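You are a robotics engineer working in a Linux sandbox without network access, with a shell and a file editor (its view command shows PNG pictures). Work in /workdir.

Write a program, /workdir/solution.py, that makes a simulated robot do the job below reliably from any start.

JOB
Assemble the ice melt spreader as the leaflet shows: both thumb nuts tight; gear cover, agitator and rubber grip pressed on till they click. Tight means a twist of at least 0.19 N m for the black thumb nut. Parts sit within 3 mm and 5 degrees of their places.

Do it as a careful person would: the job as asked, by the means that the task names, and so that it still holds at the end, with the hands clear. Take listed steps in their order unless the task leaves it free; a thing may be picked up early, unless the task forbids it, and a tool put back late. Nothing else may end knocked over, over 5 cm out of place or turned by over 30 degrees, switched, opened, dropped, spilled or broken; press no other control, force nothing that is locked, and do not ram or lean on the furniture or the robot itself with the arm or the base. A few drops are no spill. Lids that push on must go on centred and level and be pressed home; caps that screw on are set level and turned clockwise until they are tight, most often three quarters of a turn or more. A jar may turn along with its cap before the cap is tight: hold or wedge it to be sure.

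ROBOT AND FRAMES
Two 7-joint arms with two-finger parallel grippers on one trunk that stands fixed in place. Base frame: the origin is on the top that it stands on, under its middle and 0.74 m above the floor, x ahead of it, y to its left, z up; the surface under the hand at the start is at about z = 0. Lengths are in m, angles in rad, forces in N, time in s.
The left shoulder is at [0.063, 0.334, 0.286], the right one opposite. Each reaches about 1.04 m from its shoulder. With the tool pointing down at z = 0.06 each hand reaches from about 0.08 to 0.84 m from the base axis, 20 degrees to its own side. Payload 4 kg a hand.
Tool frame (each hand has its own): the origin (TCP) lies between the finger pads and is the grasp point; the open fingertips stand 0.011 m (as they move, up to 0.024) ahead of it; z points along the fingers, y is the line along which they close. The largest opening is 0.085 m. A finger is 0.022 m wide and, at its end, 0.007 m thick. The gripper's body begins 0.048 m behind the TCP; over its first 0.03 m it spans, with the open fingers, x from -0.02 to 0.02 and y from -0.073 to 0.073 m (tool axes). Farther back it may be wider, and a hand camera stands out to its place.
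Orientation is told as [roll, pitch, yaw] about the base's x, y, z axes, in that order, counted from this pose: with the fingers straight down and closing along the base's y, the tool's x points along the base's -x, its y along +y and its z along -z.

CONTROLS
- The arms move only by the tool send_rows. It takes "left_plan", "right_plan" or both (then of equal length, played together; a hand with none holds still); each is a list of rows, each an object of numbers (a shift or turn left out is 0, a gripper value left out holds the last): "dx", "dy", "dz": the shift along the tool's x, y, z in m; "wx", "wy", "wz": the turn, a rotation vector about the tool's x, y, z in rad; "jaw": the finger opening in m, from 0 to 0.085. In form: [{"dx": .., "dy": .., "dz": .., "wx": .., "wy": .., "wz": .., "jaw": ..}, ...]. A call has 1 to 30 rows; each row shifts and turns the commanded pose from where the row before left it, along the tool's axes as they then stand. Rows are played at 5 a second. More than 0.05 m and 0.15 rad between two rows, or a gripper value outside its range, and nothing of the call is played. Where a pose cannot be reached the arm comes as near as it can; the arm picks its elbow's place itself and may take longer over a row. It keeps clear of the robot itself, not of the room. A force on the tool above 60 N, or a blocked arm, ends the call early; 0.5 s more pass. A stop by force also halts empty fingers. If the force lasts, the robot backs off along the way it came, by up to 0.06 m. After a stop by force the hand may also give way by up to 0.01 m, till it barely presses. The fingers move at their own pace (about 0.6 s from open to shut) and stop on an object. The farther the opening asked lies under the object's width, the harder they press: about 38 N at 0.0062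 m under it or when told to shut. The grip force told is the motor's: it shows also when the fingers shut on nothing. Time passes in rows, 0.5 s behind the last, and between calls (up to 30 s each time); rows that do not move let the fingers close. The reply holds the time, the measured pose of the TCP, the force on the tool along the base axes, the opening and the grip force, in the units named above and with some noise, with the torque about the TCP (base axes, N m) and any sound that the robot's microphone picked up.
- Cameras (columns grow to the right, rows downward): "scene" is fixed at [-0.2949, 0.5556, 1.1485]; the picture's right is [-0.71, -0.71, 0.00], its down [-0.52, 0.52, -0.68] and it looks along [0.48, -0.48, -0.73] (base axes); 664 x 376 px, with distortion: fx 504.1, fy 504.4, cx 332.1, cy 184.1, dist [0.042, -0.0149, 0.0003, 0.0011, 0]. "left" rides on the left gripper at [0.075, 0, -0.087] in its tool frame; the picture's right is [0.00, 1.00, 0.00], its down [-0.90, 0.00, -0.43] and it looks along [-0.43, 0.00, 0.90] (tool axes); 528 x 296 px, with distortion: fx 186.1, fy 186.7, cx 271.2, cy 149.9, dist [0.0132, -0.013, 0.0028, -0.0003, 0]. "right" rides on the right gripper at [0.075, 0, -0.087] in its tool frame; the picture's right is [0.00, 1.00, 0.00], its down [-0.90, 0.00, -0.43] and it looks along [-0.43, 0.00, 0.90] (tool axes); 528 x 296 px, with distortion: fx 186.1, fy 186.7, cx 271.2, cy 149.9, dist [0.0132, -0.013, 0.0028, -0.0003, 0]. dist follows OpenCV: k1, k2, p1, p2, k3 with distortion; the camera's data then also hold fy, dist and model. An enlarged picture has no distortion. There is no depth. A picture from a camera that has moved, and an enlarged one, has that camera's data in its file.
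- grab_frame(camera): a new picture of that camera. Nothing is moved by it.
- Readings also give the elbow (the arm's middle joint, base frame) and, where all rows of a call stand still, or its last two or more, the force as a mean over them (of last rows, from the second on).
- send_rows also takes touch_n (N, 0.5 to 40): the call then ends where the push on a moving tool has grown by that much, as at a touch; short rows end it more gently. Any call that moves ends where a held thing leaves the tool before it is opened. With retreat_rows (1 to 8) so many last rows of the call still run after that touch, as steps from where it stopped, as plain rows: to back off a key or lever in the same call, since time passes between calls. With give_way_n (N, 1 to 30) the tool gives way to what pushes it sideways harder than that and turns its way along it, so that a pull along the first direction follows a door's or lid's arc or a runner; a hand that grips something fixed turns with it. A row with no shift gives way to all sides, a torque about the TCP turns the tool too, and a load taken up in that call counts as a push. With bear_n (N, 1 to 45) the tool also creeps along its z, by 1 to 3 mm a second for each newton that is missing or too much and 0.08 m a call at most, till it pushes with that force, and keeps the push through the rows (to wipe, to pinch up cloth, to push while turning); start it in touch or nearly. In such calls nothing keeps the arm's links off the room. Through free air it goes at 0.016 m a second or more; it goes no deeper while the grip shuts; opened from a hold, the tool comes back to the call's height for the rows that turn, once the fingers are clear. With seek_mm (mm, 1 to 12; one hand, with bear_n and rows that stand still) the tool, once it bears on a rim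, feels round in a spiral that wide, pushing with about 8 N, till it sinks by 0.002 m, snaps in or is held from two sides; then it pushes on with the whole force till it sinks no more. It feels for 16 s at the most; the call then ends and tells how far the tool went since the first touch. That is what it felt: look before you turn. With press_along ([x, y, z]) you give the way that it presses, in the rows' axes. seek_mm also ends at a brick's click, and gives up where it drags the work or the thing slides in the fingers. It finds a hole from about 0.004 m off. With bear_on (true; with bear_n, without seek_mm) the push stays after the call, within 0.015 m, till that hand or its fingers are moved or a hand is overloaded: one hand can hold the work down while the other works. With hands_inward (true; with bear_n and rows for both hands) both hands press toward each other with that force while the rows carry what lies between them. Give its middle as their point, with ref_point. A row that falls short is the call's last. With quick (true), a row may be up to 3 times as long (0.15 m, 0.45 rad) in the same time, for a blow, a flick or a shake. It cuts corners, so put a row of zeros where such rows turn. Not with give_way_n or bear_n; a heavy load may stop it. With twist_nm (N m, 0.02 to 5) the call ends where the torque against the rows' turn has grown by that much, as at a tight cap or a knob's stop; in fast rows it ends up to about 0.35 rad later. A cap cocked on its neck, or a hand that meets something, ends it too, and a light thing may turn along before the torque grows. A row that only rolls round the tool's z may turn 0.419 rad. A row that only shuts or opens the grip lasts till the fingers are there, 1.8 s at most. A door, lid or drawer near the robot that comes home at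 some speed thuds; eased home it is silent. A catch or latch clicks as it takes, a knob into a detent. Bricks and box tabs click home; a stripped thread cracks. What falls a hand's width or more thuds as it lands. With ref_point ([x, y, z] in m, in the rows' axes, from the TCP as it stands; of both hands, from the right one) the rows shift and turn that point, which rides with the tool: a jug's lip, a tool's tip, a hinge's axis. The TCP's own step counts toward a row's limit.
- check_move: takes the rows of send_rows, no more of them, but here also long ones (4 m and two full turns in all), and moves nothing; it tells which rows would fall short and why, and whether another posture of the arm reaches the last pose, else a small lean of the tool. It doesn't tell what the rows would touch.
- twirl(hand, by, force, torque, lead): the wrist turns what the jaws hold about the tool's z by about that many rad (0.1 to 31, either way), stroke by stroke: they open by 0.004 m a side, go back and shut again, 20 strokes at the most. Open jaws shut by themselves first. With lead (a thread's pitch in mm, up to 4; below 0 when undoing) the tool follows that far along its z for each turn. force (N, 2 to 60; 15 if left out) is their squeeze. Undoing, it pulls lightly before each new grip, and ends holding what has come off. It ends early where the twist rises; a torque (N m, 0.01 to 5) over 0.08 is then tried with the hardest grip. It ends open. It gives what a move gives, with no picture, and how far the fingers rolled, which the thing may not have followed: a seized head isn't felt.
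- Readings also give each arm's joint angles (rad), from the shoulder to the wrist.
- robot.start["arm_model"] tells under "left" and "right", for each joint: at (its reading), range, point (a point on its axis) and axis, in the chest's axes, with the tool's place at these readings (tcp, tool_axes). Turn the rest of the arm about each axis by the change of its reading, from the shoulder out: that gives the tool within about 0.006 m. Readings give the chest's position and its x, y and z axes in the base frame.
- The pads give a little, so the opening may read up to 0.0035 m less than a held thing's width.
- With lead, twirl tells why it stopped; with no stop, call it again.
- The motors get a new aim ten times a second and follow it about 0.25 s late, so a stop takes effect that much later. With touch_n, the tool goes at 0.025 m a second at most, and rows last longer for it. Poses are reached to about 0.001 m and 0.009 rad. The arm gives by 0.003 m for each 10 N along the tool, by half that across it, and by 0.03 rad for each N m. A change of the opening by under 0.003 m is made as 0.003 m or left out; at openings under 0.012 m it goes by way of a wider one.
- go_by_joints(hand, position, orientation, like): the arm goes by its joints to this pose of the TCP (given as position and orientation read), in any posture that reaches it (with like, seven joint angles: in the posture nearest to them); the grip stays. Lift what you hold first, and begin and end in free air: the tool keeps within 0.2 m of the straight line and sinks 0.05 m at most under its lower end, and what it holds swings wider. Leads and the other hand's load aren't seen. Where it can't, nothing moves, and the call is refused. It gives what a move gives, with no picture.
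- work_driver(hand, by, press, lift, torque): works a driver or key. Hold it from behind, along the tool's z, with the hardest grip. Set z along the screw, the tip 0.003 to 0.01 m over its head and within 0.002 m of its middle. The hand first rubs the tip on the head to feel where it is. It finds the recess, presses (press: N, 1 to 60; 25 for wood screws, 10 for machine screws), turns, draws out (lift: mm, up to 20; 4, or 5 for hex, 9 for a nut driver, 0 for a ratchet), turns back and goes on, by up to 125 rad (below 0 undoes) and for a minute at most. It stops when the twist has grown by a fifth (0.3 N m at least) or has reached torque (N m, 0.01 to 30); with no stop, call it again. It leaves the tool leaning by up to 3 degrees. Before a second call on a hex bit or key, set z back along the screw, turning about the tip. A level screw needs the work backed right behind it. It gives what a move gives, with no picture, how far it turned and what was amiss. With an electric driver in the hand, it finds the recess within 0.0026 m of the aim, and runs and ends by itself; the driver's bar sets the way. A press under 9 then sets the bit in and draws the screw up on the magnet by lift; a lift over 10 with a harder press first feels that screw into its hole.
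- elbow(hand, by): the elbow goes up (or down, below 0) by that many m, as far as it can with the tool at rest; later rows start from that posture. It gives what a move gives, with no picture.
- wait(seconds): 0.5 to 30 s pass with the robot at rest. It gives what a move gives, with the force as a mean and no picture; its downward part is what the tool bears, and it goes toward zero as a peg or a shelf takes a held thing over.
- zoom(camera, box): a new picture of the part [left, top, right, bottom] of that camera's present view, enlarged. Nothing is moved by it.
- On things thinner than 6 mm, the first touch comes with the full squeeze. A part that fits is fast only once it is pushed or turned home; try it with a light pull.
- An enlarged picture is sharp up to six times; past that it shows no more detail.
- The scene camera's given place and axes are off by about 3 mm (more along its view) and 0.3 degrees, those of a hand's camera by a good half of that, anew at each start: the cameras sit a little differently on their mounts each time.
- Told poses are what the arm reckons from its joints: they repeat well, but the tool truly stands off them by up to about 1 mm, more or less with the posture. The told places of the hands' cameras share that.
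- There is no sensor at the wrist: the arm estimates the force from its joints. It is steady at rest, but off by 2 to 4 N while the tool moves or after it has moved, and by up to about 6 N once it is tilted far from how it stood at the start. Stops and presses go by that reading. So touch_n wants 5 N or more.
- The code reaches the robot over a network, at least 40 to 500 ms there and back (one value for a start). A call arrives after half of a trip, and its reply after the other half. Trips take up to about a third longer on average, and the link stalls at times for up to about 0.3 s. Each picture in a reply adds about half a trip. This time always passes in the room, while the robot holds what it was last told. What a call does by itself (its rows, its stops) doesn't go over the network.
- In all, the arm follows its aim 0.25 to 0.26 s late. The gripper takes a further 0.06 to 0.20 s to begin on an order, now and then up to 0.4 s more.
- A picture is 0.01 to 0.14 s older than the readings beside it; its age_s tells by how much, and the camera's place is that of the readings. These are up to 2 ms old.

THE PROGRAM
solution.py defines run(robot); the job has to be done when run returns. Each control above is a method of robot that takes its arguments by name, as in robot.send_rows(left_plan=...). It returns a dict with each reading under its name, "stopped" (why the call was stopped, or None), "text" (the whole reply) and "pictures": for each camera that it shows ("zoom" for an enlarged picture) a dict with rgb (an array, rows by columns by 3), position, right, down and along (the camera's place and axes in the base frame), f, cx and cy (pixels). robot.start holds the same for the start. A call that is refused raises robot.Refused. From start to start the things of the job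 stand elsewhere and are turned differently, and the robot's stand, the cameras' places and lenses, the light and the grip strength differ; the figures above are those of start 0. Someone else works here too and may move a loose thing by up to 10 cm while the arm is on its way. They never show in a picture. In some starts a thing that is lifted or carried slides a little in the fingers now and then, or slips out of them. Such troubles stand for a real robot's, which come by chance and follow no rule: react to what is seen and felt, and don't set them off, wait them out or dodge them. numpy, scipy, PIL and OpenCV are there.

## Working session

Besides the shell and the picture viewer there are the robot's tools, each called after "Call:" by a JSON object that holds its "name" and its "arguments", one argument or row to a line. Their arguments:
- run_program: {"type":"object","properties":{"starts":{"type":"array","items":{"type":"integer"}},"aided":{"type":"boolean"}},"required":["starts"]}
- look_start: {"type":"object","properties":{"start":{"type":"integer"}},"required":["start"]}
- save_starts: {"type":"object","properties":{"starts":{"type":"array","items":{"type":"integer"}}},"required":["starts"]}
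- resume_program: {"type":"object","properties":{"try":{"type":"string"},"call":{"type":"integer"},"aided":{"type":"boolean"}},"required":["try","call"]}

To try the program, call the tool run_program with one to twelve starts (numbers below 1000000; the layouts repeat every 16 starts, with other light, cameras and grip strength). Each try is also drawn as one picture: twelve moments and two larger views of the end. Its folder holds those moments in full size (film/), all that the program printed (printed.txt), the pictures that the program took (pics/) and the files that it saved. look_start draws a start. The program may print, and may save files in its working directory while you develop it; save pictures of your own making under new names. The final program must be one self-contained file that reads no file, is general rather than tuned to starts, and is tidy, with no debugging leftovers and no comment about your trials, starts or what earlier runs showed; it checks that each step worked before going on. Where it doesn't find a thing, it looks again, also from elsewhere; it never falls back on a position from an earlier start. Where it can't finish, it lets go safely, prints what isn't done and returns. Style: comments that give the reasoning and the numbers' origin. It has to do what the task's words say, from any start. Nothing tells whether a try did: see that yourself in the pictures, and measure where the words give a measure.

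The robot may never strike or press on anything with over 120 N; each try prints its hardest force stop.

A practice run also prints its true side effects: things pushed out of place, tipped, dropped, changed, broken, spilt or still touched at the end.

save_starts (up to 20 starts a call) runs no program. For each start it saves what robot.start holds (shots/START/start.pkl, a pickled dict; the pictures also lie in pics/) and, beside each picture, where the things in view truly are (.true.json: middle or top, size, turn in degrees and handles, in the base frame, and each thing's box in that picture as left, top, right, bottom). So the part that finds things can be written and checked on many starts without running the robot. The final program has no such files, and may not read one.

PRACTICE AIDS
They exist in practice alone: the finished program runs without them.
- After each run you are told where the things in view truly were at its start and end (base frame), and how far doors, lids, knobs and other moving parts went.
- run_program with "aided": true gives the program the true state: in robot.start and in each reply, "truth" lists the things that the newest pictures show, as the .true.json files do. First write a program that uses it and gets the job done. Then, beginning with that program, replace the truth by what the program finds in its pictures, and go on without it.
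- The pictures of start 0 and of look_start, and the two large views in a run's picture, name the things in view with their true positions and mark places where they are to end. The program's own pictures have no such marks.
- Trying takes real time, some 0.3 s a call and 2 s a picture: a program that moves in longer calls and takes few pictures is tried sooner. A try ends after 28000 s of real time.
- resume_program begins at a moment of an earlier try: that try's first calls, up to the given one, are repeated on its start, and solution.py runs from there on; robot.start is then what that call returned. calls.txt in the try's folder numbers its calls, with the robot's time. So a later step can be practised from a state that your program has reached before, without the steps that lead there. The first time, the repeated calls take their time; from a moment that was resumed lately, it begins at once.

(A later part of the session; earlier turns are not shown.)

```bash
cd /workdir && ls -la . src dev && wc -l src/*.py dev/*.py && cat src/e_motion.py
```

```text
.:
total 128
drwxr-xr-x  9 agent agent  4096 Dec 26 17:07 .
drwxr-xr-x 22 root  root   4096 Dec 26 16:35 ..
drwxr-xr-x  2 agent agent  4096 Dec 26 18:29 __pycache__
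drwxr-xr-x  2 agent agent  4096 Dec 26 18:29 dev
drwxr-xr-x  2 agent agent  4096 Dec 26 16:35 pics
drwxr-xr-x 32 agent agent  4096 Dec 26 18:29 runs
drwxr-xr-x 18 agent agent  4096 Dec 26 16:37 shots
-rw-r--r--  1 agent agent 87149 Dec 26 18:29 solution.py
drwxr-xr-x  2 agent agent  4096 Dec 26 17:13 src
drwxr-xr-x  3 agent agent  4096 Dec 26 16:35 start0

dev:
total 80
drwxr-xr-x 2 agent agent 4096 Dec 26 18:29 .
drwxr-xr-x 9 agent agent 4096 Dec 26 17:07 ..
-rw-r--r-- 1 agent agent 2958 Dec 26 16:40 base.py
-rwxr-xr-x 1 agent agent  180 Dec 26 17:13 build.sh
-rw-r--r-- 1 agent agent  452 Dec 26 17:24 ed.py
-rw-r--r-- 1 agent agent 6025 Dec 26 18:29 hooks.py
-rw-r--r-- 1 agent agent 6327 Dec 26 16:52 lib.py
-rw-r--r-- 1 agent agent  151 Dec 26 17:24 meas.py
-rw-r--r-- 1 agent agent  825 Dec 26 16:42 mont.py
-rw-r--r-- 1 agent agent 2338 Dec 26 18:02 off.py
-rw-r--r-- 1 agent agent 2165 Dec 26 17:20 show.py
-rw-r--r-- 1 agent agent  697 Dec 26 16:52 t1.py
-rw-r--r-- 1 agent agent 1239 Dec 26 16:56 t2.py
-rw-r--r-- 1 agent agent 1391 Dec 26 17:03 t3.py
-rw-r--r-- 1 agent agent 1106 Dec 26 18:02 t4.py
-rw-r--r-- 1 agent agent 1009 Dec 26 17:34 t5.py
-rw-r--r-- 1 agent agent  881 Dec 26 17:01 tail1.py
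-rw-r--r-- 1 agent agent  790 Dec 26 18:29 tail2.py

src:
total 100
drwxr-xr-x 2 agent agent  4096 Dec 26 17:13 .
drwxr-xr-x 9 agent agent  4096 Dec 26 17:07 ..
-rw-r--r-- 1 agent agent  9349 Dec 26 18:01 a_geom.py
-rw-r--r-- 1 agent agent  6313 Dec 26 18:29 b_parts.py
-rw-r--r-- 1 agent agent 10071 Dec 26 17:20 c_vision.py
-rw-r--r-- 1 agent agent  6142 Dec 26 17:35 d_arm.py
-rw-r--r-- 1 agent agent 15971 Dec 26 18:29 e_motion.py
-rw-r--r-- 1 agent agent  7393 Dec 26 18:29 f_table.py
-rw-r--r-- 1 agent agent 25095 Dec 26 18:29 g_steps.py
   238 src/a_geom.py
   143 src/b_parts.py
   193 src/c_vision.py
   116 src/d_arm.py
   315 src/e_motion.py
   148 src/f_table.py
   457 src/g_steps.py
    64 dev/base.py
     6 dev/ed.py
    98 dev/hooks.py
   108 dev/lib.py
     4 dev/meas.py
    17 dev/mont.py
    40 dev/off.py
    38 dev/show.py
    13 dev/t1.py
    19 dev/t2.py
    18 dev/t3.py
    21 dev/t4.py
    20 dev/t5.py
    16 dev/tail1.py
    15 dev/tail2.py
  2107 total


# ---------------------------------------------------------------- moving

class Trouble(Exception):
    """A step did not go as it should; it is tried again from what is then seen."""


class Thing:
    """Something in the room, with its pose once that is known."""

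    def __init__(self, name, shape, margin=2 * MM):
        self.name, self.shape, self.margin = name, shape, margin
        self.pose = None
        self.set_shape(shape)

    def set_shape(self, shape):
        self.shape, self.outline = shape, shape.outline()
        self.middle = (self.outline.min(0) + self.outline.max(0)) / 2
        self.radius = np.linalg.norm(self.outline - self.middle, axis=1).max() + 5 * MM

    def centre(self, T=None):
        return apply(self.pose if T is None else T, self.middle)


class Room:
    """All that the hands must keep off."""

    def __init__(self):
        self.things = []
        self.wall = None        # a pose on the table's far edge whose x axis points into the wall

    def clearance(self, balls, skip=()):
        """The least free space around these balls, less each obstacle's margin; 0.05 m at most."""
        centres, radii = balls[:, :3], balls[:, 3]
        # Only the fingertips have any business near the table.
        least = min(0.05, np.min(centres[:, 2] - radii - 0.2 * (radii - 4 * MM)))
        if self.wall is not None:
            # A shelf juts out from the wall to 0.11 m before the table's edge, from 0.55 m up.
            ahead = -apply(inv(self.wall), centres)[:, 0]
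            shelf = np.hypot(np.maximum(ahead - 0.115, 0), np.maximum(0.54 - centres[:, 2], 0))
            least = min(least, np.min(np.minimum(ahead + 0.01, shelf) - radii))
        for thing in self.things:
            if thing.pose is None or thing in skip:
                continue
            near = np.linalg.norm(centres - thing.centre(), axis=1) - radii - thing.radius - thing.margin < least
            if near.any():
                gaps = thing.shape.distance(apply(inv(thing.pose), centres[near])) - radii[near]
                least = min(least, gaps.min() - thing.margin)
        return least


def gap(a, b):
    """The least distance between two sets of balls."""
    return float(np.min(cdist(a[:, :3], b[:, :3]) - a[:, 3:] - b[:, 3]))


class Hand:
    """One arm with its gripper and camera."""

    def __init__(self, robot, name, room):
        self.robot, self.name, self.room, self.other = robot, name, room, None
        start = robot.start
        chest = pose(np.array(start['chest axes'], float).T, start['chest position'])
        self.arm = Kinematics(start['arm_model'][name], chest)
        column = Thing(name + ' column', Shape().tube(47, 0, 335), 6 * MM)
        column.pose = shift(*self.arm.shoulder[:2])
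        self.column = column
        room.things.append(column)
        self.lens = View(start['pictures'][name])
        self.held, self.hold = None, None   # the part in the fingers, and its pose in the tool frame
        self.first_hold, self.clicked = None, False
        self.note(start)
        self.aim, self.jaw, self.settled = self.tool, WIDE, True
        self.mount = inv(self.tool) @ self.lens.pose        # the camera's pose in the tool frame

    # -- readings

    def note(self, reply):
        self.reply = reply
        angles = Rotation.from_euler('xyz', reply[self.name + '_orientation'])
        self.tool = pose(angles.as_matrix(), reply[self.name + '_position']) @ DOWN
        self.q = np.array(reply[self.name + '_joint angles'], float)
        self.width = reply[self.name + '_width']
        self.force, self.twist = np.array(reply[self.name + '_ft_force'], float), reply[self.name + '_torque'][2]
        self.clicked |= 'snap' in reply.get('heard', '')
        if self.held:
            self.held.pose = self.tool @ self.hold

    def call(self, control, **arguments):
        try:
            reply = getattr(self.robot, control)(**arguments)
        except self.robot.Refused as refusal:
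            raise Trouble(f'the {self.name} arm refused {control}: {refusal}') from None
        self.note(reply)
        self.other.note(reply)
        self.settled &= control in ('grab_frame', 'zoom')
        trace(self, control, arguments, reply)  # DEV
        return reply

    def settle(self):
        """The arm creeps on by some 0.5 mm after a call has returned."""
        if not self.settled:
            self.call('wait', seconds=0.5)
        self.settled = True

    # -- looking

    def screens(self, tool, jaw, load=None):
        """What hides the room from the hand's camera: the fingers and a load (shape, pose in the tool)."""
        return [(finger_screen(jaw), tool)] + ([(load[0], tool @ load[1])] if load else [])

    def load(self):
        return (self.held.shape, self.hold) if self.held else None

    def camera(self, tool, jaw, load=None):
        """The camera as it would be with the tool there."""
        return Camera(tool @ self.mount, self.lens.f, self.lens.centre, self.lens.size,
                      self.screens(tool, jaw, load))

    def look(self, points=None, border=0.0):
        """A new picture: the whole view, or enlarged to hold these points with a border around."""
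        self.settle()
        if points is None:
            picture = self.call('grab_frame', camera=self.name)['pictures'][self.name]
        else:
            box = zoom_box(self.camera(self.tool, self.width), points, border)
            picture = self.call('zoom', camera=self.name, box=box)['pictures']['zoom']
        # The camera's told place stands about 1 mm off the tool's, so it is reckoned from the tool.
        view = View(picture, self.tool @ self.mount, self.screens(self.tool, self.width))
        keep(view, picture)  # DEV
        return view

    # -- checking moves beforehand

    def balls(self, q, jaw):
        """The tool's pose and the balls of the arm; the first three lie at its own column."""
        tool, links = self.arm.link_balls(q)
        hand = hand_balls(round(jaw, 3))
        return tool, np.vstack([links, np.c_[apply(tool, hand[:, :3]), hand[:, 3]]])

    def clearance(self, q, jaw, skip=(), load=None, avoid=None):
        """The least free space around the arm, and around a load (thing, pose in the tool), in posture q."""
        tool, balls = self.balls(q, jaw)
        skip = [*skip, self.held]
        least = min(self.room.clearance(balls[9:], skip), self.room.clearance(balls[:9], skip + [self.column]),
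                    gap(balls[16:], balls[:7]))
        if load:
            points = apply(tool @ load[1], load[0].outline)
            points = np.c_[points, np.full(len(points), 4 * MM)]
            least = min(least, self.room.clearance(points, skip + [load[0]]), gap(points, balls[:9]))
            balls = np.vstack([balls, points])
        if avoid is not None:
            least = min(least, gap(balls, avoid) - 0.02)
        return least

    def line_clearance(self, poses, jaw, skip=()):
        """The least free space along straight moves through poses; negative if the arm can't follow."""
        least, last = 1.0, None
        for A, B in zip(poses, poses[1:]):
            count = 2 + int(norm(B[:3, 3] - A[:3, 3]) / 0.025)
            for share in np.linspace(0, 1, count)[(0 if last is None else 1):]:
                # The margin leaves room for the elbow, which wanders a little in straight moves.
                q = self.arm.solve(between(A, B, share), 0.15)
                if q is None or (last is not None and np.abs(q - last).max() > 1.0):
                    return -1.0
                least, last = min(least, self.clearance(q, jaw, skip)), q
                if least < 0:
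                    return least
        return least

    # -- moves

    def move(self, goal, step=0.03, jaw=None, still=0, **options):
        """Goes straight to goal, in rows of at most step, and stands still for some rows more."""
        start = self.aim
        count = max(1, int(np.ceil(max(norm(goal[:3, 3] - start[:3, 3]) / step, norm(rotvec(inv(start) @ goal)) / 0.1))))
        poses = [between(start, goal, i / count) for i in range(count + 1)]
        rows = [dict(zip(('dx', 'dy', 'dz', 'wx', 'wy', 'wz'), np.r_[D[:3, 3], rotvec(D)].tolist()))
                for D in (inv(A) @ B for A, B in zip(poses, poses[1:]))] + [{'dz': 0.0}] * still
        if jaw is not None:
            rows[0]['jaw'] = self.jaw = float(jaw)
        for first in range(0, len(rows), 30):
            reply = self.call('send_rows', **{self.name + '_plan': rows[first:first + 30]}, **options)
            if reply['stopped']:
                break
        # Rows count from the commanded pose; a stop or a press sets that to where the tool is.
        self.aim = self.tool if reply['stopped'] or 'bear_n' in options else goal
        self.settled = still >= 3 and not reply['stopped']
        return reply

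    def reach(self, goal, step=5 * MM, point=(0, 0, 0), within=1.5 * MM):
        """Goes straight to goal through free air, and corrects until this point of the tool is there."""
        for attempt in range(4):
            if self.move(goal, step, still=3, touch_n=8)['stopped']:
                raise Trouble(f'the {self.name} hand met something: {self.reply["stopped"]}')
            miss = apply(self.tool, point) - apply(goal, point)
            twist = rotvec(self.tool @ inv(goal))
            if norm(miss) > 12 * MM or norm(twist) > 0.1:
                self.aim = self.tool
                raise Trouble(f'the {self.name} arm fell short')
            if norm(miss[:2]) < within and abs(miss[2]) < 1.5 * MM and norm(twist) < 0.012:
                break
            # The arm lands on a grid of about 1 mm and 0.01 rad, so a full correction overshoots.
            if attempt < 3:
                self.aim = pose(turn(*twist * (norm(twist) > 0.009))[:3, :3] @ goal[:3, :3], goal[:3, 3] + 0.7 * miss)

    def jaws(self, opening):
        self.jaw = float(np.clip(opening, 0, WIDE))
        return self.call('send_rows', **{self.name + '_plan': [{'jaw': self.jaw}, {'dz': 0.0}, {'dz': 0.0}]})

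    def follow(self, path):
        """Goes by the joints through these postures."""
        for end in path:
            start = self.q
            # Short legs leave the robot no choice of its own about the way between.
            count = 1 + int(np.abs((end - start) * (1, 1, 1, 0.8, 0.6, 0.6, 0.25)).max() / 0.9)
            for q in np.linspace(start, end, count + 1)[1:]:
                self.aim = self.arm.forward(q)[0]
                angles = Rotation.from_matrix((self.aim @ DOWN)[:3, :3]).as_euler('xyz')
                reply = self.call('go_by_joints', hand=self.name, position=self.aim[:3, 3].tolist(),
                                  orientation=angles.tolist(), like=q.tolist())
                if reply['stopped'] or norm(self.tool[:3, 3] - self.aim[:3, 3]) > 0.01:
                    self.aim = self.tool
                    raise Trouble(f'the {self.name} arm was stopped on its way: {reply["stopped"]}')

    def rests(self):
        """Postures with the hand high: from leaning right back to hanging 0.4 m out, all round."""
        bends = ((-0.85, 1.7, 1.6), (-0.35, 2.1, 1.39), (-0.05, 1.95, 1.24), (0.3, 1.55, 1.29))
        return [np.array([azimuth, rise, 0, bend, 0, flex, 0]) * self.arm.signs
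                for azimuth in np.arange(-105, 106, 15) * DEG for rise, bend, flex in bends]

    def route(self, goal, other):
        """The shortest chain of postures to goal through free air, with the other arm in posture other."""
        avoid = self.other.balls(other, self.other.width)[1]

        @functools.lru_cache(None)
        def room(q):
            return self.clearance(np.array(q), self.width, load=self.held and (self.held, self.hold), avoid=avoid)

        ends = [(self.arm.forward(q)[0], room(tuple(q))) for q in (self.q, goal)]

        def roomy(q):
            """2 cm of free air; less only close to an end of the way that has less itself."""
            tool = self.arm.forward(q)[0][:3, 3]
            return room(tuple(q)) >= min([0.02] + [left - 2 * MM + 0.15 * norm(tool - T[:3, 3]) for T, left in ends])

        def free(a, b):
            count = 2 + int(np.abs((b - a) * (0.8, 0.8, 0.5, 0.6, 0.3, 0.3, 0.12)).max() / 0.02)
            return all(roomy(a + (b - a) * i / count) for i in sorted(range(1, count), key=lambda i: -(i & -i)))

        if norm(goal - self.q) < 0.02 or free(self.q, goal):
            return [goal]
        above = [self.arm.solve(shift(z=z) @ T) for T, _ in ends for z in (0.05, 0.11, 0.2)]
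        nodes = np.array([self.q, goal] + [q for q in above + self.rests() if q is not None and roomy(q)])
        lengths = 0.3 + np.linalg.norm((nodes[:, None] - nodes) * (1, 1, 1, 1, 0.5, 0.5, 0.15), axis=2)
        lengths[0, 1], good = np.inf, set()
        # Legs are checked only once the shortest chain uses them.
        for _ in range(500):
            before = dijkstra(lengths, indices=0, return_predecessors=True)[1]
            if before[1] < 0:
                break
            chain = [1]
            while chain[0] != 0:
                chain.insert(0, before[chain[0]])
            for leg in zip(chain, chain[1:]):
                if leg not in good and not free(*nodes[list(leg)]):
                    lengths[leg] = lengths[leg[::-1]] = np.inf
                    break
                good.add(leg)
            else:
                return list(nodes[chain[1:]])
        return None

    def retreats(self, postures):
        """Where this arm may wait while the other one takes these postures, the best place first."""
        wanted = np.vstack([self.other.balls(q, WIDE)[1][::2] for q in postures])

        def room(q):
            """The shoulder cannot get out of the way, so the free space counts only farther out."""
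            balls = self.balls(q, self.width)[1]
            return min(gap(balls[3:], wanted), 0.06 + 3 * gap(balls[1:3], wanted))

        # Each arm keeps to its own side, where it is seldom in the way.
        spots = [(min(room(q), 0.16) - 0.1 * abs(q[1] + 0.85) - 0.03 * abs(q[0]), q) for q in self.rests()
                 if room(q) > 0.06 and self.clearance(q, self.width) > 0.03]
        return [self.q] * (room(self.q) > 0.09) + [q for _, q in sorted(spots, key=lambda spot: -spot[0])[:5]]

    def travel(self, T, later=()):
        """Goes to the pose T through free air; the other arm makes way for it and for later poses."""
        wanted = [self.arm.solve(pose) for pose in (T, *later)]
        if wanted[0] is None:
            raise Trouble(f'the {self.name} arm cannot reach its goal')
        for drawn_in in (False, True):
            for spot in self.other.retreats([q for q in wanted if q is not None]):
                mine = self.route(wanted[0], spot)
                theirs = [] if spot is self.other.q or mine is None else self.other.route(spot, self.q)
                if mine is not None and theirs is not None:
                    self.other.follow(theirs)
                    return self.follow(mine)
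            # The arms may block each other; then this one draws in first.
            paths = (self.route(spot, self.other.q) for spot in self.retreats([self.other.q]) if spot is not self.q)
            self.follow([] if drawn_in else next(filter(None, paths), []))
        stuck(self, wanted)  # DEV
        raise Trouble(f'the {self.name} arm finds no free way')


def zoom_box(camera, points, border):
    """The part of the camera's view that holds these points; beyond six times it gains no detail."""
    pixels = camera.project(np.atleast_2d(points))
    low, high = np.clip(pixels.min(0), 0, camera.size), np.clip(pixels.max(0), 0, camera.size)
    span = high - low + 2 * border / camera.pixel(np.mean(np.atleast_2d(points), axis=0))
    half = camera.size / 2 * np.clip((span / camera.size).max(), 1 / 6, 0.98)
    middle = np.clip((low + high) / 2, half, camera.size - half)
    return np.r_[middle - half, middle + half].tolist()
```

```bash
cd /workdir && cat src/g_steps.py
```

```text
# ---------------------------------------------------------------- taking a part and putting it in

HOVER = 0.09        # the hand's height over a grasp when it takes its first close look
FIRST = operator.itemgetter(0)
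DITHER = [np.array([np.cos(2.4 * i), np.sin(2.4 * i), 0]) * 0.4 * MM * np.sqrt(max(i - 1, 0)) for i in range(14)]
PITCH = 1.25 * MM   # the studs are M8
TIGHT = 0.28        # N m: the 0.19 asked for, and twice the noise of three readings
SURE = 0.5          # share of its edges that a shape must show to count as seen


def raised(T, height):
    return shift(z=height) @ T


def spun(T, angle, centre):
    """T, turned about the vertical through centre."""
    return nudge(T, (0, 0, 0, 0, 0, angle), shift(*centre))


def locate(views, shape, T, freedom, frame, radius, spins=(0.0,), others=()):
    """The best fit within radius of T, as (share of edges seen, pose). frame gives a pose's pivot."""
    step = max(radius / 8, 1.5 * MM)
    guesses = [spun(T, angle, frame(T)[:3, 3]) for angle in spins]
    best = (0.0, T)
    for guess in [T] + sweep(views, shape, guesses, grid(radius, step), step, others, keep=2):
        fit = refine(views, shape, guess, freedom, frame(guess), others, max(step, 2 * MM))
        share, count = support(views, shape, fit, others)
        best = max(best, (share * count / (count + 5), fit), key=lambda entry: entry[0])
    return best


def strain(hand, q):
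    """A cost for postures near the ends of the joints' ranges, or with the arm stretched or folded."""
    free = np.minimum(q - hand.arm.limits[:, 0], hand.arm.limits[:, 1] - q)
    return float(6 * np.sum(np.maximum(0.6 - free, 0) ** 2) + 0.5 * (abs(q[3]) - 1.7) ** 2)


class Bench:
    """The two hands and the spreader's parts."""

    def __init__(self, robot):
        self.robot, self.room = robot, Room()
        self.hands = [Hand(robot, name, self.room) for name in ('left', 'right')]
        self.hands[0].other, self.hands[1].other = self.hands[::-1]
        self.body, self.parts = Thing('spreader body', body_shape()), part_list()
        self.holder, self.rest = Thing('spindle holder', holder_shape()), Thing('crank rest', rest_shape())
        self.leaflet = Thing('spreader leaflet', leaflet_shape(), 12 * MM)
        trunk = Thing('trunk', trunk_shape(), 10 * MM)
        trunk.pose = np.eye(4)
        self.passages = {}
        self.room.things += [self.body, *self.parts, self.holder, self.rest, self.leaflet, trunk]

    # -- the assembly

    def mounted(self):
        return [part for part in self.parts if part.fitted is not None]

    def assembly(self, without=None):
        return Group([(self.body.shape, np.eye(4))] + [(p.shape, p.fitted) for p in self.mounted() if p is not without])

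    def set_body(self, T):
        self.body.pose = T
        for part in self.mounted():
            part.pose = T @ part.fitted

    def around(self, thing, radius=0.2):
        """The things that may hide this one."""
        return [(other.shape, other.pose) for other in self.room.things
                if other is not thing and other.pose is not None and norm(other.centre() - thing.centre()) < radius]

    def fit_body(self, views, radius=5 * MM, without=None):
        """Finds the assembly anew in close views. The table's height is free, as each posture errs."""
        others = [(part.shape, part.pose) for part in (*(hand.held for hand in self.hands), without) if part]
        freedom = np.array([3 * MM, 3 * MM, 0.5 * MM, 0.002, 0.002, 0.03])
        level = upright(*self.body.pose[:2, 3], heading(self.body.pose))
        shape = self.assembly(without)
        share, T = locate(views, shape, level, freedom, lambda T: T @ shift(z=0.06), radius,
                          np.array([0, -1, 1]) * radius / 0.1, others)
        note('body', share, T, level, views, shape, others)  # DEV
        if support(views[-2:], shape, T, others)[0] < SURE:
            raise Trouble('the spreader body is not where it was')
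        self.set_body(T)

    def look_at_body(self, hand, point):
        """A picture of the whole assembly, and a closer one of the place around point."""
        outline = apply(self.body.pose, self.assembly().outline())
        return [hand.look(outline, 5 * MM), hand.look(point, 30 * MM)]

    def fit_spindle(self, views):
        """The spindle stands loose in its bushing, so its lean is measured for itself."""
        spindle = self.parts[0]
        others = [(self.assembly(spindle), self.body.pose)]
        others += [(hand.held.shape, hand.held.pose) for hand in self.hands if hand.held]
        pivot = self.body.pose @ shift(z=30 * MM)
        fits = []
        for x, y in grid(0.05, 0.025)[:, :2] if len(self.mounted()) < 3 else [(0, 0)]:
            guess = nudge(self.body.pose @ spindle.seat, (0, 0, 0, x, y, 0), pivot)
            T = refine(views, spindle.shape, guess, (0.2 * MM, 0.2 * MM, 0.3 * MM, 0.02, 0.02, 0), pivot, others)
            fits.append((support(views, spindle.shape, T, others)[0], T))
        share, T = max(fits, key=lambda fit: fit[0])
        note('spindle', share, T, self.body.pose @ spindle.seat, views, spindle.shape, others, (0, 0, 0.117))  # DEV
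        if share > SURE:
            spindle.pose, spindle.fitted = T, inv(self.body.pose) @ T

    # -- planning

    def over_seat(self, part, seat):
        """How far above its seat a part hangs clear of all that stands under it."""
        own, below = apply(seat, part.outline), self.assembly().outline()
        near = cdist(below[:, :2], own[:, :2]).min(1) < 20 * MM
        return max(below[near, 2].max() - own[:, 2].min(), part.guides[0]) + 12 * MM

    def passage(self, hand, T, height, jaw, part):
        """A cost for going down to the tool pose T from this height above it; infinite without room."""
        key = (hand.name, part.name, round(height, 3), (np.round(T, 4) + 0.0).tobytes())
        if key not in self.passages:
            q = hand.arm.solve(T, 0.2)
            room = -1 if q is None else hand.line_clearance([raised(T, height), T], jaw, [part])
            self.passages[key] = np.inf if room < 0 else strain(hand, q) + max(0.0, 1 - room / 0.008)
        return self.passages[key]

    def take_cost(self, hand, part, T, grasp):
        return self.passage(hand, T @ grasp.pose, HOVER, grasp.opening, part)

    def best_seat(self, hand, part, grasp):
        """Of the part's equal seats, the one that the hand reaches best with this grasp, and its cost."""
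        height = self.over_seat(part, part.seat) + 5 * MM
        return min(((self.passage(hand, self.body.pose @ seat @ grasp.pose, height, grasp.width + 6 * MM, part), seat)
                    for seat in part.seats()), key=FIRST)

    def plan(self, part, T, limit=np.inf):
        """The cost, the hand and the grasp with which the part goes best from the pose T to its seat."""
        best = (limit, None, None)
        for grasp, hand in itertools.product(sorted(part.grasps(), key=lambda grasp: grasp.cost), self.hands):
            if grasp.cost < best[0] and grasp.fits:
                cost = grasp.cost + 0.5 * self.take_cost(hand, part, T, grasp)
                if cost < best[0]:
                    best = min(best, (cost + self.best_seat(hand, part, grasp)[0], hand, grasp), key=FIRST)
        return best

    def free_spots(self, part):
        """Empty places on the table between the things on it, first those that both hands reach well."""
        known = [thing for thing in self.room.things if thing.pose is not None]
        table = cv2.convexHull(np.float32([thing.centre()[:2] for thing in known]))
        spots = []
        for x, y, _ in grid(0.36, 0.04) + (0.4, 0, 0):
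            others = [thing for thing in known if thing is not part]
            room = min(thing.shape.distance(apply(inv(thing.pose), [(x, y, 0.01), (x, y, 0.1)])).min() for thing in others)
            if room > part.radius + 0.012 and cv2.pointPolygonTest(table, (x, y), False) > 0:
                spots.append((np.hypot(x - 0.4, y) - 3 * min(room - part.radius, 0.05), np.array([x, y, 0])))
        return [spot for _, spot in sorted(spots, key=FIRST)]

    def detour(self, part, limit):
        """A hand, a grasp and a place to put the part down, from where it goes in at a cost below limit."""
        takes = [(grasp.cost + self.take_cost(hand, part, part.pose, grasp), hand, grasp)
                 for grasp in part.grasps() for hand in self.hands]
        takes = sorted([take for take in takes if take[0] < np.inf], key=FIRST)[:6]
        lying = part.lying(part.pose)
        for spot in self.free_spots(part)[:25] if takes else []:
            options = []
            for angle in np.arange(12) * 30 * DEG:
                T = shift(*spot) @ turn(z=angle) @ shift(*-part.centre(lying) * (1, 1, 0)) @ lying
                cost, hand, grasp = min(((c + self.take_cost(h, part, T, g), h, g) for c, h, g in takes), key=FIRST)
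                if cost < np.inf:
                    options.append((cost, hand, grasp, T))
            for _, hand, grasp, T in sorted(options, key=FIRST)[:12 if part.period or not part.stands else 1]:
                if self.plan(part, T, limit)[1]:
                    return hand, grasp, T
        return None

    # -- taking

    def fit_part(self, part, views, radius):
        spins = np.array([0, -1, 1]) * radius / 0.08 if part.period or isinstance(part, Grip) else (0.0,)
        others = self.around(part)
        share, T = locate(views, part.shape, part.pose, part.freedom, part.fit_frame, radius, spins, others)
        note(part.name, share, T, part.pose, views, part.shape, others)  # DEV
        if support(views[-1:], part.shape, T, others)[0] < SURE:
            raise Trouble(f'the {part.name} is not where it was')
        part.pose = T

    def take(self, hand, part, grasp):
        hand.travel(raised(part.pose @ grasp.pose, HOVER), [part.pose @ grasp.pose])
        views = []
        for height, radius in ((HOVER, 14 * MM), (0.035, 4 * MM), (0.0, 2 * MM)):
            if height == HOVER:
                hand.jaws(grasp.opening)
            elif height > 0:
                hand.reach(raised(part.pose @ grasp.pose, height))
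            else:
                hand.reach(part.pose @ grasp.pose, step=4 * MM, within=0.8 * MM)
            views = views[-1:] + [hand.look(apply(part.pose, part.outline), radius + 4 * MM)]
            self.fit_part(part, views, radius)
        hand.jaws(max(grasp.width - 9 * MM, 0))
        say(f'width {hand.width / MM:.1f} of {grasp.width / MM:.1f}')  # DEV
        # The fingers bring what they grip to their middle, and it still stands as high as before.
        hold = inv(hand.tool) @ part.pose
        part.pose = hand.tool @ shift(y=-(hold @ grasp.pose)[1, 3]) @ hold
        views = [hand.look(apply(part.pose, part.outline), 5 * MM)]
        T = refine(views, part.shape, part.pose, (1 * MM, 1 * MM, 0.1 * MM, 0.01, 0.01, 0.05), part.fit_frame(part.pose),
                   self.around(part))
        note('gripped', support(views, part.shape, T, self.around(part))[0], T, part.pose, views, part.shape, self.around(part), axes=hand.tool)  # DEV
        hand.held, hand.hold = part, inv(hand.tool) @ T
        hand.first_hold = hand.hold
        hand.move(raised(hand.aim, 0.02), step=5 * MM)
        hand.move(raised(hand.aim, HOVER - 0.02))

    def fit_hold(self, hand, views=()):
        """Measures how the part sits in the fingers. One camera cannot tell a shift along its line of
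        sight, so the fit keeps to the hold known so far unless the part has plainly slid or swung down."""
        part = hand.held
        hand.settle()
        if hand.width < hand.jaw + 1.2 * MM:
            raise Trouble(f'the {part.name} has slipped out')
        known = hand.tool @ hand.first_hold
        views = [hand.look(apply(known, part.outline), 10 * MM), *views]
        others = [(self.assembly(), self.body.pose)]
        pads = hand.tool @ shift(z=fingertip(hand.width) - 5 * MM)
        frame = shift(*pads[:3, 3])
        freedom = (0.3 * MM, 0.3 * MM, 1.5 * MM, 0.02, 0.02, 0.04)
        down = unit(pads[2, 1] * pads[:3, 1] - UP)
        swings = [nudge(known, (0, 0, 0, 0, angle, 0), pads) for angle in np.arange(-7, 8) * 3 * DEG]
        slid = sweep(views[:1], part.shape, swings, np.arange(-8, 22)[:, None] * MM * down, 1.5 * MM, others)
        fits = [refine(views, part.shape, T, freedom, frame, others) for T in (known, *slid)]
        shares = [support(views, part.shape, T, others)[0] for T in fits]
        best = int(np.argmax(np.array(shares) + 0.05 * (np.arange(len(fits)) == 0)))
        note('hold' + ' SLID' * (best > 0), shares[best], fits[best], known, views, part.shape, others, axes=hand.tool)  # DEV
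        if shares[best] < SURE:
            raise Trouble(f'the {part.name} is askew in the fingers')
        part.pose, hand.hold = fits[best], inv(hand.tool) @ fits[best]
        if best > 0:
            hand.first_hold = hand.hold

    # -- putting in

    def target(self, part, seat):
        """The point on the assembly that the part meets first."""
        return apply(self.body.pose, seat[:3, 3] + part.guides[0] * UP + 24 * MM * UP * (part.name == 'gear cover'))

    def viewpoint(self, hand, part, seat):
        """A pose near the one over the seat from which the camera sees past the part in the hand."""
        over = raised(self.body.pose @ seat @ inv(hand.hold), self.over_seat(part, seat))
        spot = self.target(part, seat)
        ring = spot + grid(12 * MM, 4 * MM)
        toward = unit((spot - hand.camera(over, hand.width).eye) * (1, 1, 0))
        across = np.cross(UP, toward)
        options = []
        for ahead, side, up in itertools.product((0, 0.02, 0.04, 0.06, 0.08), (0, -0.03, 0.03), (0.005, 0.03, 0.06)):
            T = shift(*(ahead * toward + side * across + up * UP)) @ over
            seen = hand.camera(T, hand.width, hand.load()).clear(ring).mean()
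            options.append((0.3 * (1 - seen) + ahead + 1.5 * abs(side) + up, T))
        for _, T in sorted(options, key=lambda option: option[0]):
            q = hand.arm.solve(T, 0.15)
            if q is not None and hand.clearance(q, hand.width, load=(part, hand.hold)) > 4 * MM:
                return T
        raise Trouble(f'there is no room to look at the place of the {part.name}')

    def bring(self, hand, part, seat):
        """Carries the part to a little above its first guide, measuring both on the way."""
        hand.travel(self.viewpoint(hand, part, seat), [self.body.pose @ seat @ inv(hand.hold)])
        self.fit_hold(hand)
        views = self.look_at_body(hand, self.target(part, seat))
        self.fit_body(views, 12 * MM)
        if part.on_spindle:
            self.fit_spindle(views)
        hand.reach(raised(self.body.pose @ seat @ inv(hand.hold), self.over_seat(part, seat)))
        if self.over_seat(part, seat) > part.guides[0] + 0.03:
            hand.reach(raised(self.body.pose @ seat @ inv(hand.hold), part.guides[0] + 0.02))
        views += self.look_at_body(hand, self.target(part, seat))
        self.fit_body(views, 2 * MM)
        if part.on_spindle:
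            self.fit_spindle(views)

    def sight(self, hand):
        """Measures the assembly and the part in the same pictures, so that the camera's errors drop out."""
        part = hand.held
        hand.settle()
        views = [hand.look(apply(self.body.pose, self.assembly().outline()), 5 * MM),
                 hand.look(apply(part.pose, part.outline), 20 * MM)]
        self.fit_body(views, 2 * MM)
        self.fit_hold(hand, views)

    def height(self, hand, seat):
        """How far the part in the hand is above its seat."""
        return hand.held.pose[2, 3] - (self.body.pose @ seat)[2, 3]

    def lower(self, hand, depth, force=6, step=1.5 * MM):
        """Goes down by depth or till the part touches. Tells whether it touched."""
        return bool(hand.move(raised(hand.aim, -depth), step=step, touch_n=force)['stopped'])

    def goal(self, part, seat, guide):
        """The part's pose where it meets this guide; the first may be the top of the leaning spindle."""
        T = raised(self.body.pose @ seat, guide)
        if part.on_spindle and guide == part.guides[0]:
            T[:2, 3] = apply(self.parts[0].pose, (0, 0, 117 * MM))[:2]
        return T

    def show(self, hand, part, seat, guide, label):  # DEV
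        G = self.goal(part, seat, guide); B = self.body.pose[:3, :3]  # DEV
        say(f'{label} h {self.height(hand, seat) / MM:.1f} off {f1(((part.pose - G)[:3, 3] @ B)[:2])} rot {f1(rotvec(part.pose @ inv(G)) @ B, 1 / DEG)}')  # DEV

    def pass_guide(self, hand, part, seat, guide):
        """Brings the part past a guide. Where it lands on it, it is lifted and tried a little aside."""
        for attempt, aside in enumerate(DITHER):
            goal = shift(*aside) @ self.goal(part, seat, guide)
            hand.reach(raised(goal, 2.5 * MM) @ inv(hand.hold), step=3 * MM, point=hand.hold[:3, 3], within=0.4 * MM)
            touched = self.lower(hand, 2.5 * MM + min(4.5 * MM, guide), step=0.8 * MM)
            self.show(hand, part, seat, guide, f'  {guide / MM:.0f} ' + ('touch' if touched else 'free'))  # DEV
            # A nut does not slip over its stud: its thread starts at the very top.
            if isinstance(part, Nut) or self.height(hand, seat) < guide - 2.5 * MM:
                return
            if attempt % 3 == 0:
                self.sight(hand)
                self.show(hand, part, seat, guide, '  seen')  # DEV
        raise Trouble(f'the {part.name} does not go on')

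    def put_in(self, hand, part, seat):
        """Threads the part over its guides, brings it down onto its seat, and lets go."""
        self.bring(hand, part, seat)
        hand.clicked = False
        for guide in part.guides:
            if self.height(hand, seat) > guide + 0.03:
                self.lower(hand, self.height(hand, seat) - guide - 8 * MM, step=3 * MM)
                self.sight(hand)
                self.show(hand, part, seat, guide, '  seen')  # DEV
            self.pass_guide(hand, part, seat, guide)
        if self.height(hand, seat) > 0.025:
            hand.move(raised(self.body.pose @ seat, 15 * MM) @ inv(hand.hold), step=3 * MM, touch_n=6)
        if not isinstance(part, Nut):
            self.lower(hand, self.height(hand, seat) + 5 * MM)
            self.show(hand, part, seat, 0, 'seat')  # DEV
        for force in (20, 34) if part.clicks else ():
            if not hand.clicked:
                self.lower(hand, self.height(hand, seat) + 0.014, force)
                self.show(hand, part, seat, 0, f"pressed {force} {hand.clicked}")  # DEV
        hand.held, part.fitted = None, inv(self.body.pose) @ part.pose
        if isinstance(part, Nut):
            self.screw_down(hand, part)
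        else:
            hand.jaws(hand.width + 7 * MM)
        self.back_off(hand)

    def back_off(self, hand):
        hand.move(raised(hand.aim, 0.01), step=5 * MM)
        hand.move(raised(hand.aim, 0.05))

    def measure(self, hand, part, seat):
        """Finds a part that has been let go at or somewhat above its seat. Gives its offset from that."""
        views = self.look_at_body(hand, part.centre())
        self.fit_body(views, without=part)
        others, goal = [(self.assembly(part), self.body.pose)], self.body.pose @ seat
        spins = [spun(goal, angle, goal[:3, 3]) for angle in np.arange(-3, 4) * 4 * DEG * part.stands]
        guesses = sweep(views, part.shape, spins, np.arange(0, part.guides[0] + 3 * MM, MM)[:, None] * UP, 1.5 * MM, others, 2)
        fits = [refine(views, part.shape, T, (0.7 * MM, 0.7 * MM, 2 * MM, 0.03, 0.03, 0.1), part.fit_frame(T), others)
                for T in (goal, *guesses)]
        share, T = max(((support(views, part.shape, T, others)[0] + 0.03 * (T is fits[0]), T) for T in fits), key=FIRST)
        note('check', share, T, goal, views, part.shape, others, axes=self.body.pose)  # DEV
        if share < SURE:
            raise Trouble(f'the {part.name} is not at its place')
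        part.pose, part.fitted = T, inv(self.body.pose) @ T
        return (T - goal)[:3, 3], rotvec(T @ inv(goal))

    # -- the thumb nuts

    def screw_down(self, hand, nut):
        """Runs the nut down its stud, some six turns, and tightens it."""
        for _ in range(8):
            # With this light squeeze the fingers slip on a seated nut before they could turn the body along.
            reply = hand.call('twirl', hand=hand.name, by=14, force=12, torque=0.08, lead=PITCH / MM)
            hand.aim = hand.tool
            hand.jaws(nut.width + 14 * MM)
            # The fingers are centred on the nut anew, with the wrist in the middle of its range.
            hand.move(hand.aim @ turn(z=-hand.q[6] * hand.arm.signs[6]))
            height = self.measure(hand, nut, nut.seat)[0][2]
            say(f"twirled {reply['fingers rolled']:.1f} {str(reply['stopped'])[:40]} h {height / MM:.1f}")  # DEV
            if height > nut.guides[0] + 2 * MM:
                raise Trouble(f'the {nut.name} has not caught its thread')
            axis = raised(self.body.pose @ nut.seat, max(height, 0))[:3, 3]
            hand.reach(upright(*axis[:2], heading(hand.aim @ DOWN), axis[2]) @ pinch(0, nut.width, nut.tips + 1), within=0.6 * MM)
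            if height < (2 * MM if reply['stopped'] else 0.5 * MM) and self.tighten(hand, nut):
                return
        raise Trouble(f'the {nut.name} does not get tight')

    def tighten(self, hand, nut):
        """Turns the nut on with the hardest grip, and tells whether the twist has reached TIGHT.

        The twist is read at rest between small steps, as it is too noisy while the arm moves. Left to
        itself the body turns along at about 0.25 N m, so the hand also bears down on it by 3 mm (10 N)."""

        def step(sink):
            hand.move(raised(hand.aim, -sink) @ turn(z=0.05), still=4)
            return hand.twist

        idle, twists = np.mean([step(0) for _ in range(4)]), []
        hand.jaws(0)
        if hand.width < nut.width - 5 * MM:
            raise Trouble(f'the {nut.name} is not between the fingers')
        hand.move(raised(hand.aim, -3 * MM), step=1.5 * MM)
        # The nut has 12 lobes, so within 20 steps the fingers come upon the flanks that give the most twist.
        while len(twists) < 20 and np.sum(twists[-3:]) < 3 * TIGHT:
            twists.append(step(0.05 * MM) - idle)
        say(f'idle {idle:.2f} twists', f1(twists, 1, 2), f'Fz {hand.force[2]:.0f}')  # DEV
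        hand.move(raised(hand.aim, 3 * MM), step=1.5 * MM)
        hand.jaws(nut.width + 14 * MM)
        return np.sum(twists[-3:]) >= 3 * TIGHT

    def set_down(self, hand, T):
        """Puts the part in the hand down on the table at the pose T."""
        part = hand.held
        hand.travel(raised(T @ inv(hand.hold), HOVER), [T @ inv(hand.hold)])
        self.fit_hold(hand)
        hand.reach(raised(T @ inv(hand.hold), 8 * MM))
        self.lower(hand, 14 * MM)
        part.pose, hand.held = part.lying(part.pose), None
        hand.jaws(hand.width + 16 * MM)
        hand.move(raised(hand.aim, HOVER))

    def install(self, part):
        self.passages.clear()
        cost, hand, grasp = self.plan(part, part.pose)
        # Setting a part down and taking it anew is worth it where the hand would lean 30 degrees.
        detour = cost > 3.5 and (self.detour(part, 2.5) or self.detour(part, min(cost - 1, 9)))
        if detour:
            hand, grasp, T = detour
            say(f'== {part.name}: detour by {hand.name}, tilt {np.degrees(lean(part.pose @ grasp.pose @ DOWN)):.0f} cost {cost:.1f} to {f1(T[:2, 3], n=0)}')  # DEV
            self.take(hand, part, grasp)
            self.set_down(hand, T)
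            self.passages.clear()
            cost, hand, grasp = self.plan(part, part.pose)
        if hand is None:
            raise Trouble(f'no hand can bring the {part.name} to its place')
        say(f'== {part.name}: {hand.name}, tilt {np.degrees(lean(part.pose @ grasp.pose @ DOWN)):.0f} cost {cost:.1f}')  # DEV
        seat = self.best_seat(hand, part, grasp)[1]
        self.take(hand, part, grasp)
        self.put_in(hand, part, seat)
        offset, turned = self.measure(hand, part, seat)
        say(f'checked {f1(offset)} rot {f1(turned, 1 / DEG)}')  # DEV
        part.fitted = seat
        if part is self.parts[0]:
            part.set_shape(spindle_shape(teeth=False))
        hand.jaws(WIDE)


def calibrate(hand):
    """Finds how the camera truly sits on the hand, from the fingers that it sees."""
    pads = pad_shape(hand.width)
    views = [hand.look(apply(hand.tool, (0, side * 0.045, -0.008)), 0.018) for side in (-1, 1)]
    for view in views:
        view.screens = []
    eye = views[0].pose
    guess = sweep(views, pads, [hand.tool], grid(7 * MM, 0.7 * MM, np.eye(3)), 0.7 * MM)[0]
    T = refine(views, pads, guess, (2 * MM,) * 3 + (0.004,) * 3, eye, reach=1 * MM)
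    hand.mount = inv(T) @ eye
    note('pads', support(views, pads, T)[0], T, hand.tool, views, pads, ())  # DEV
    return support(views, pads, T)[0] > SURE
```

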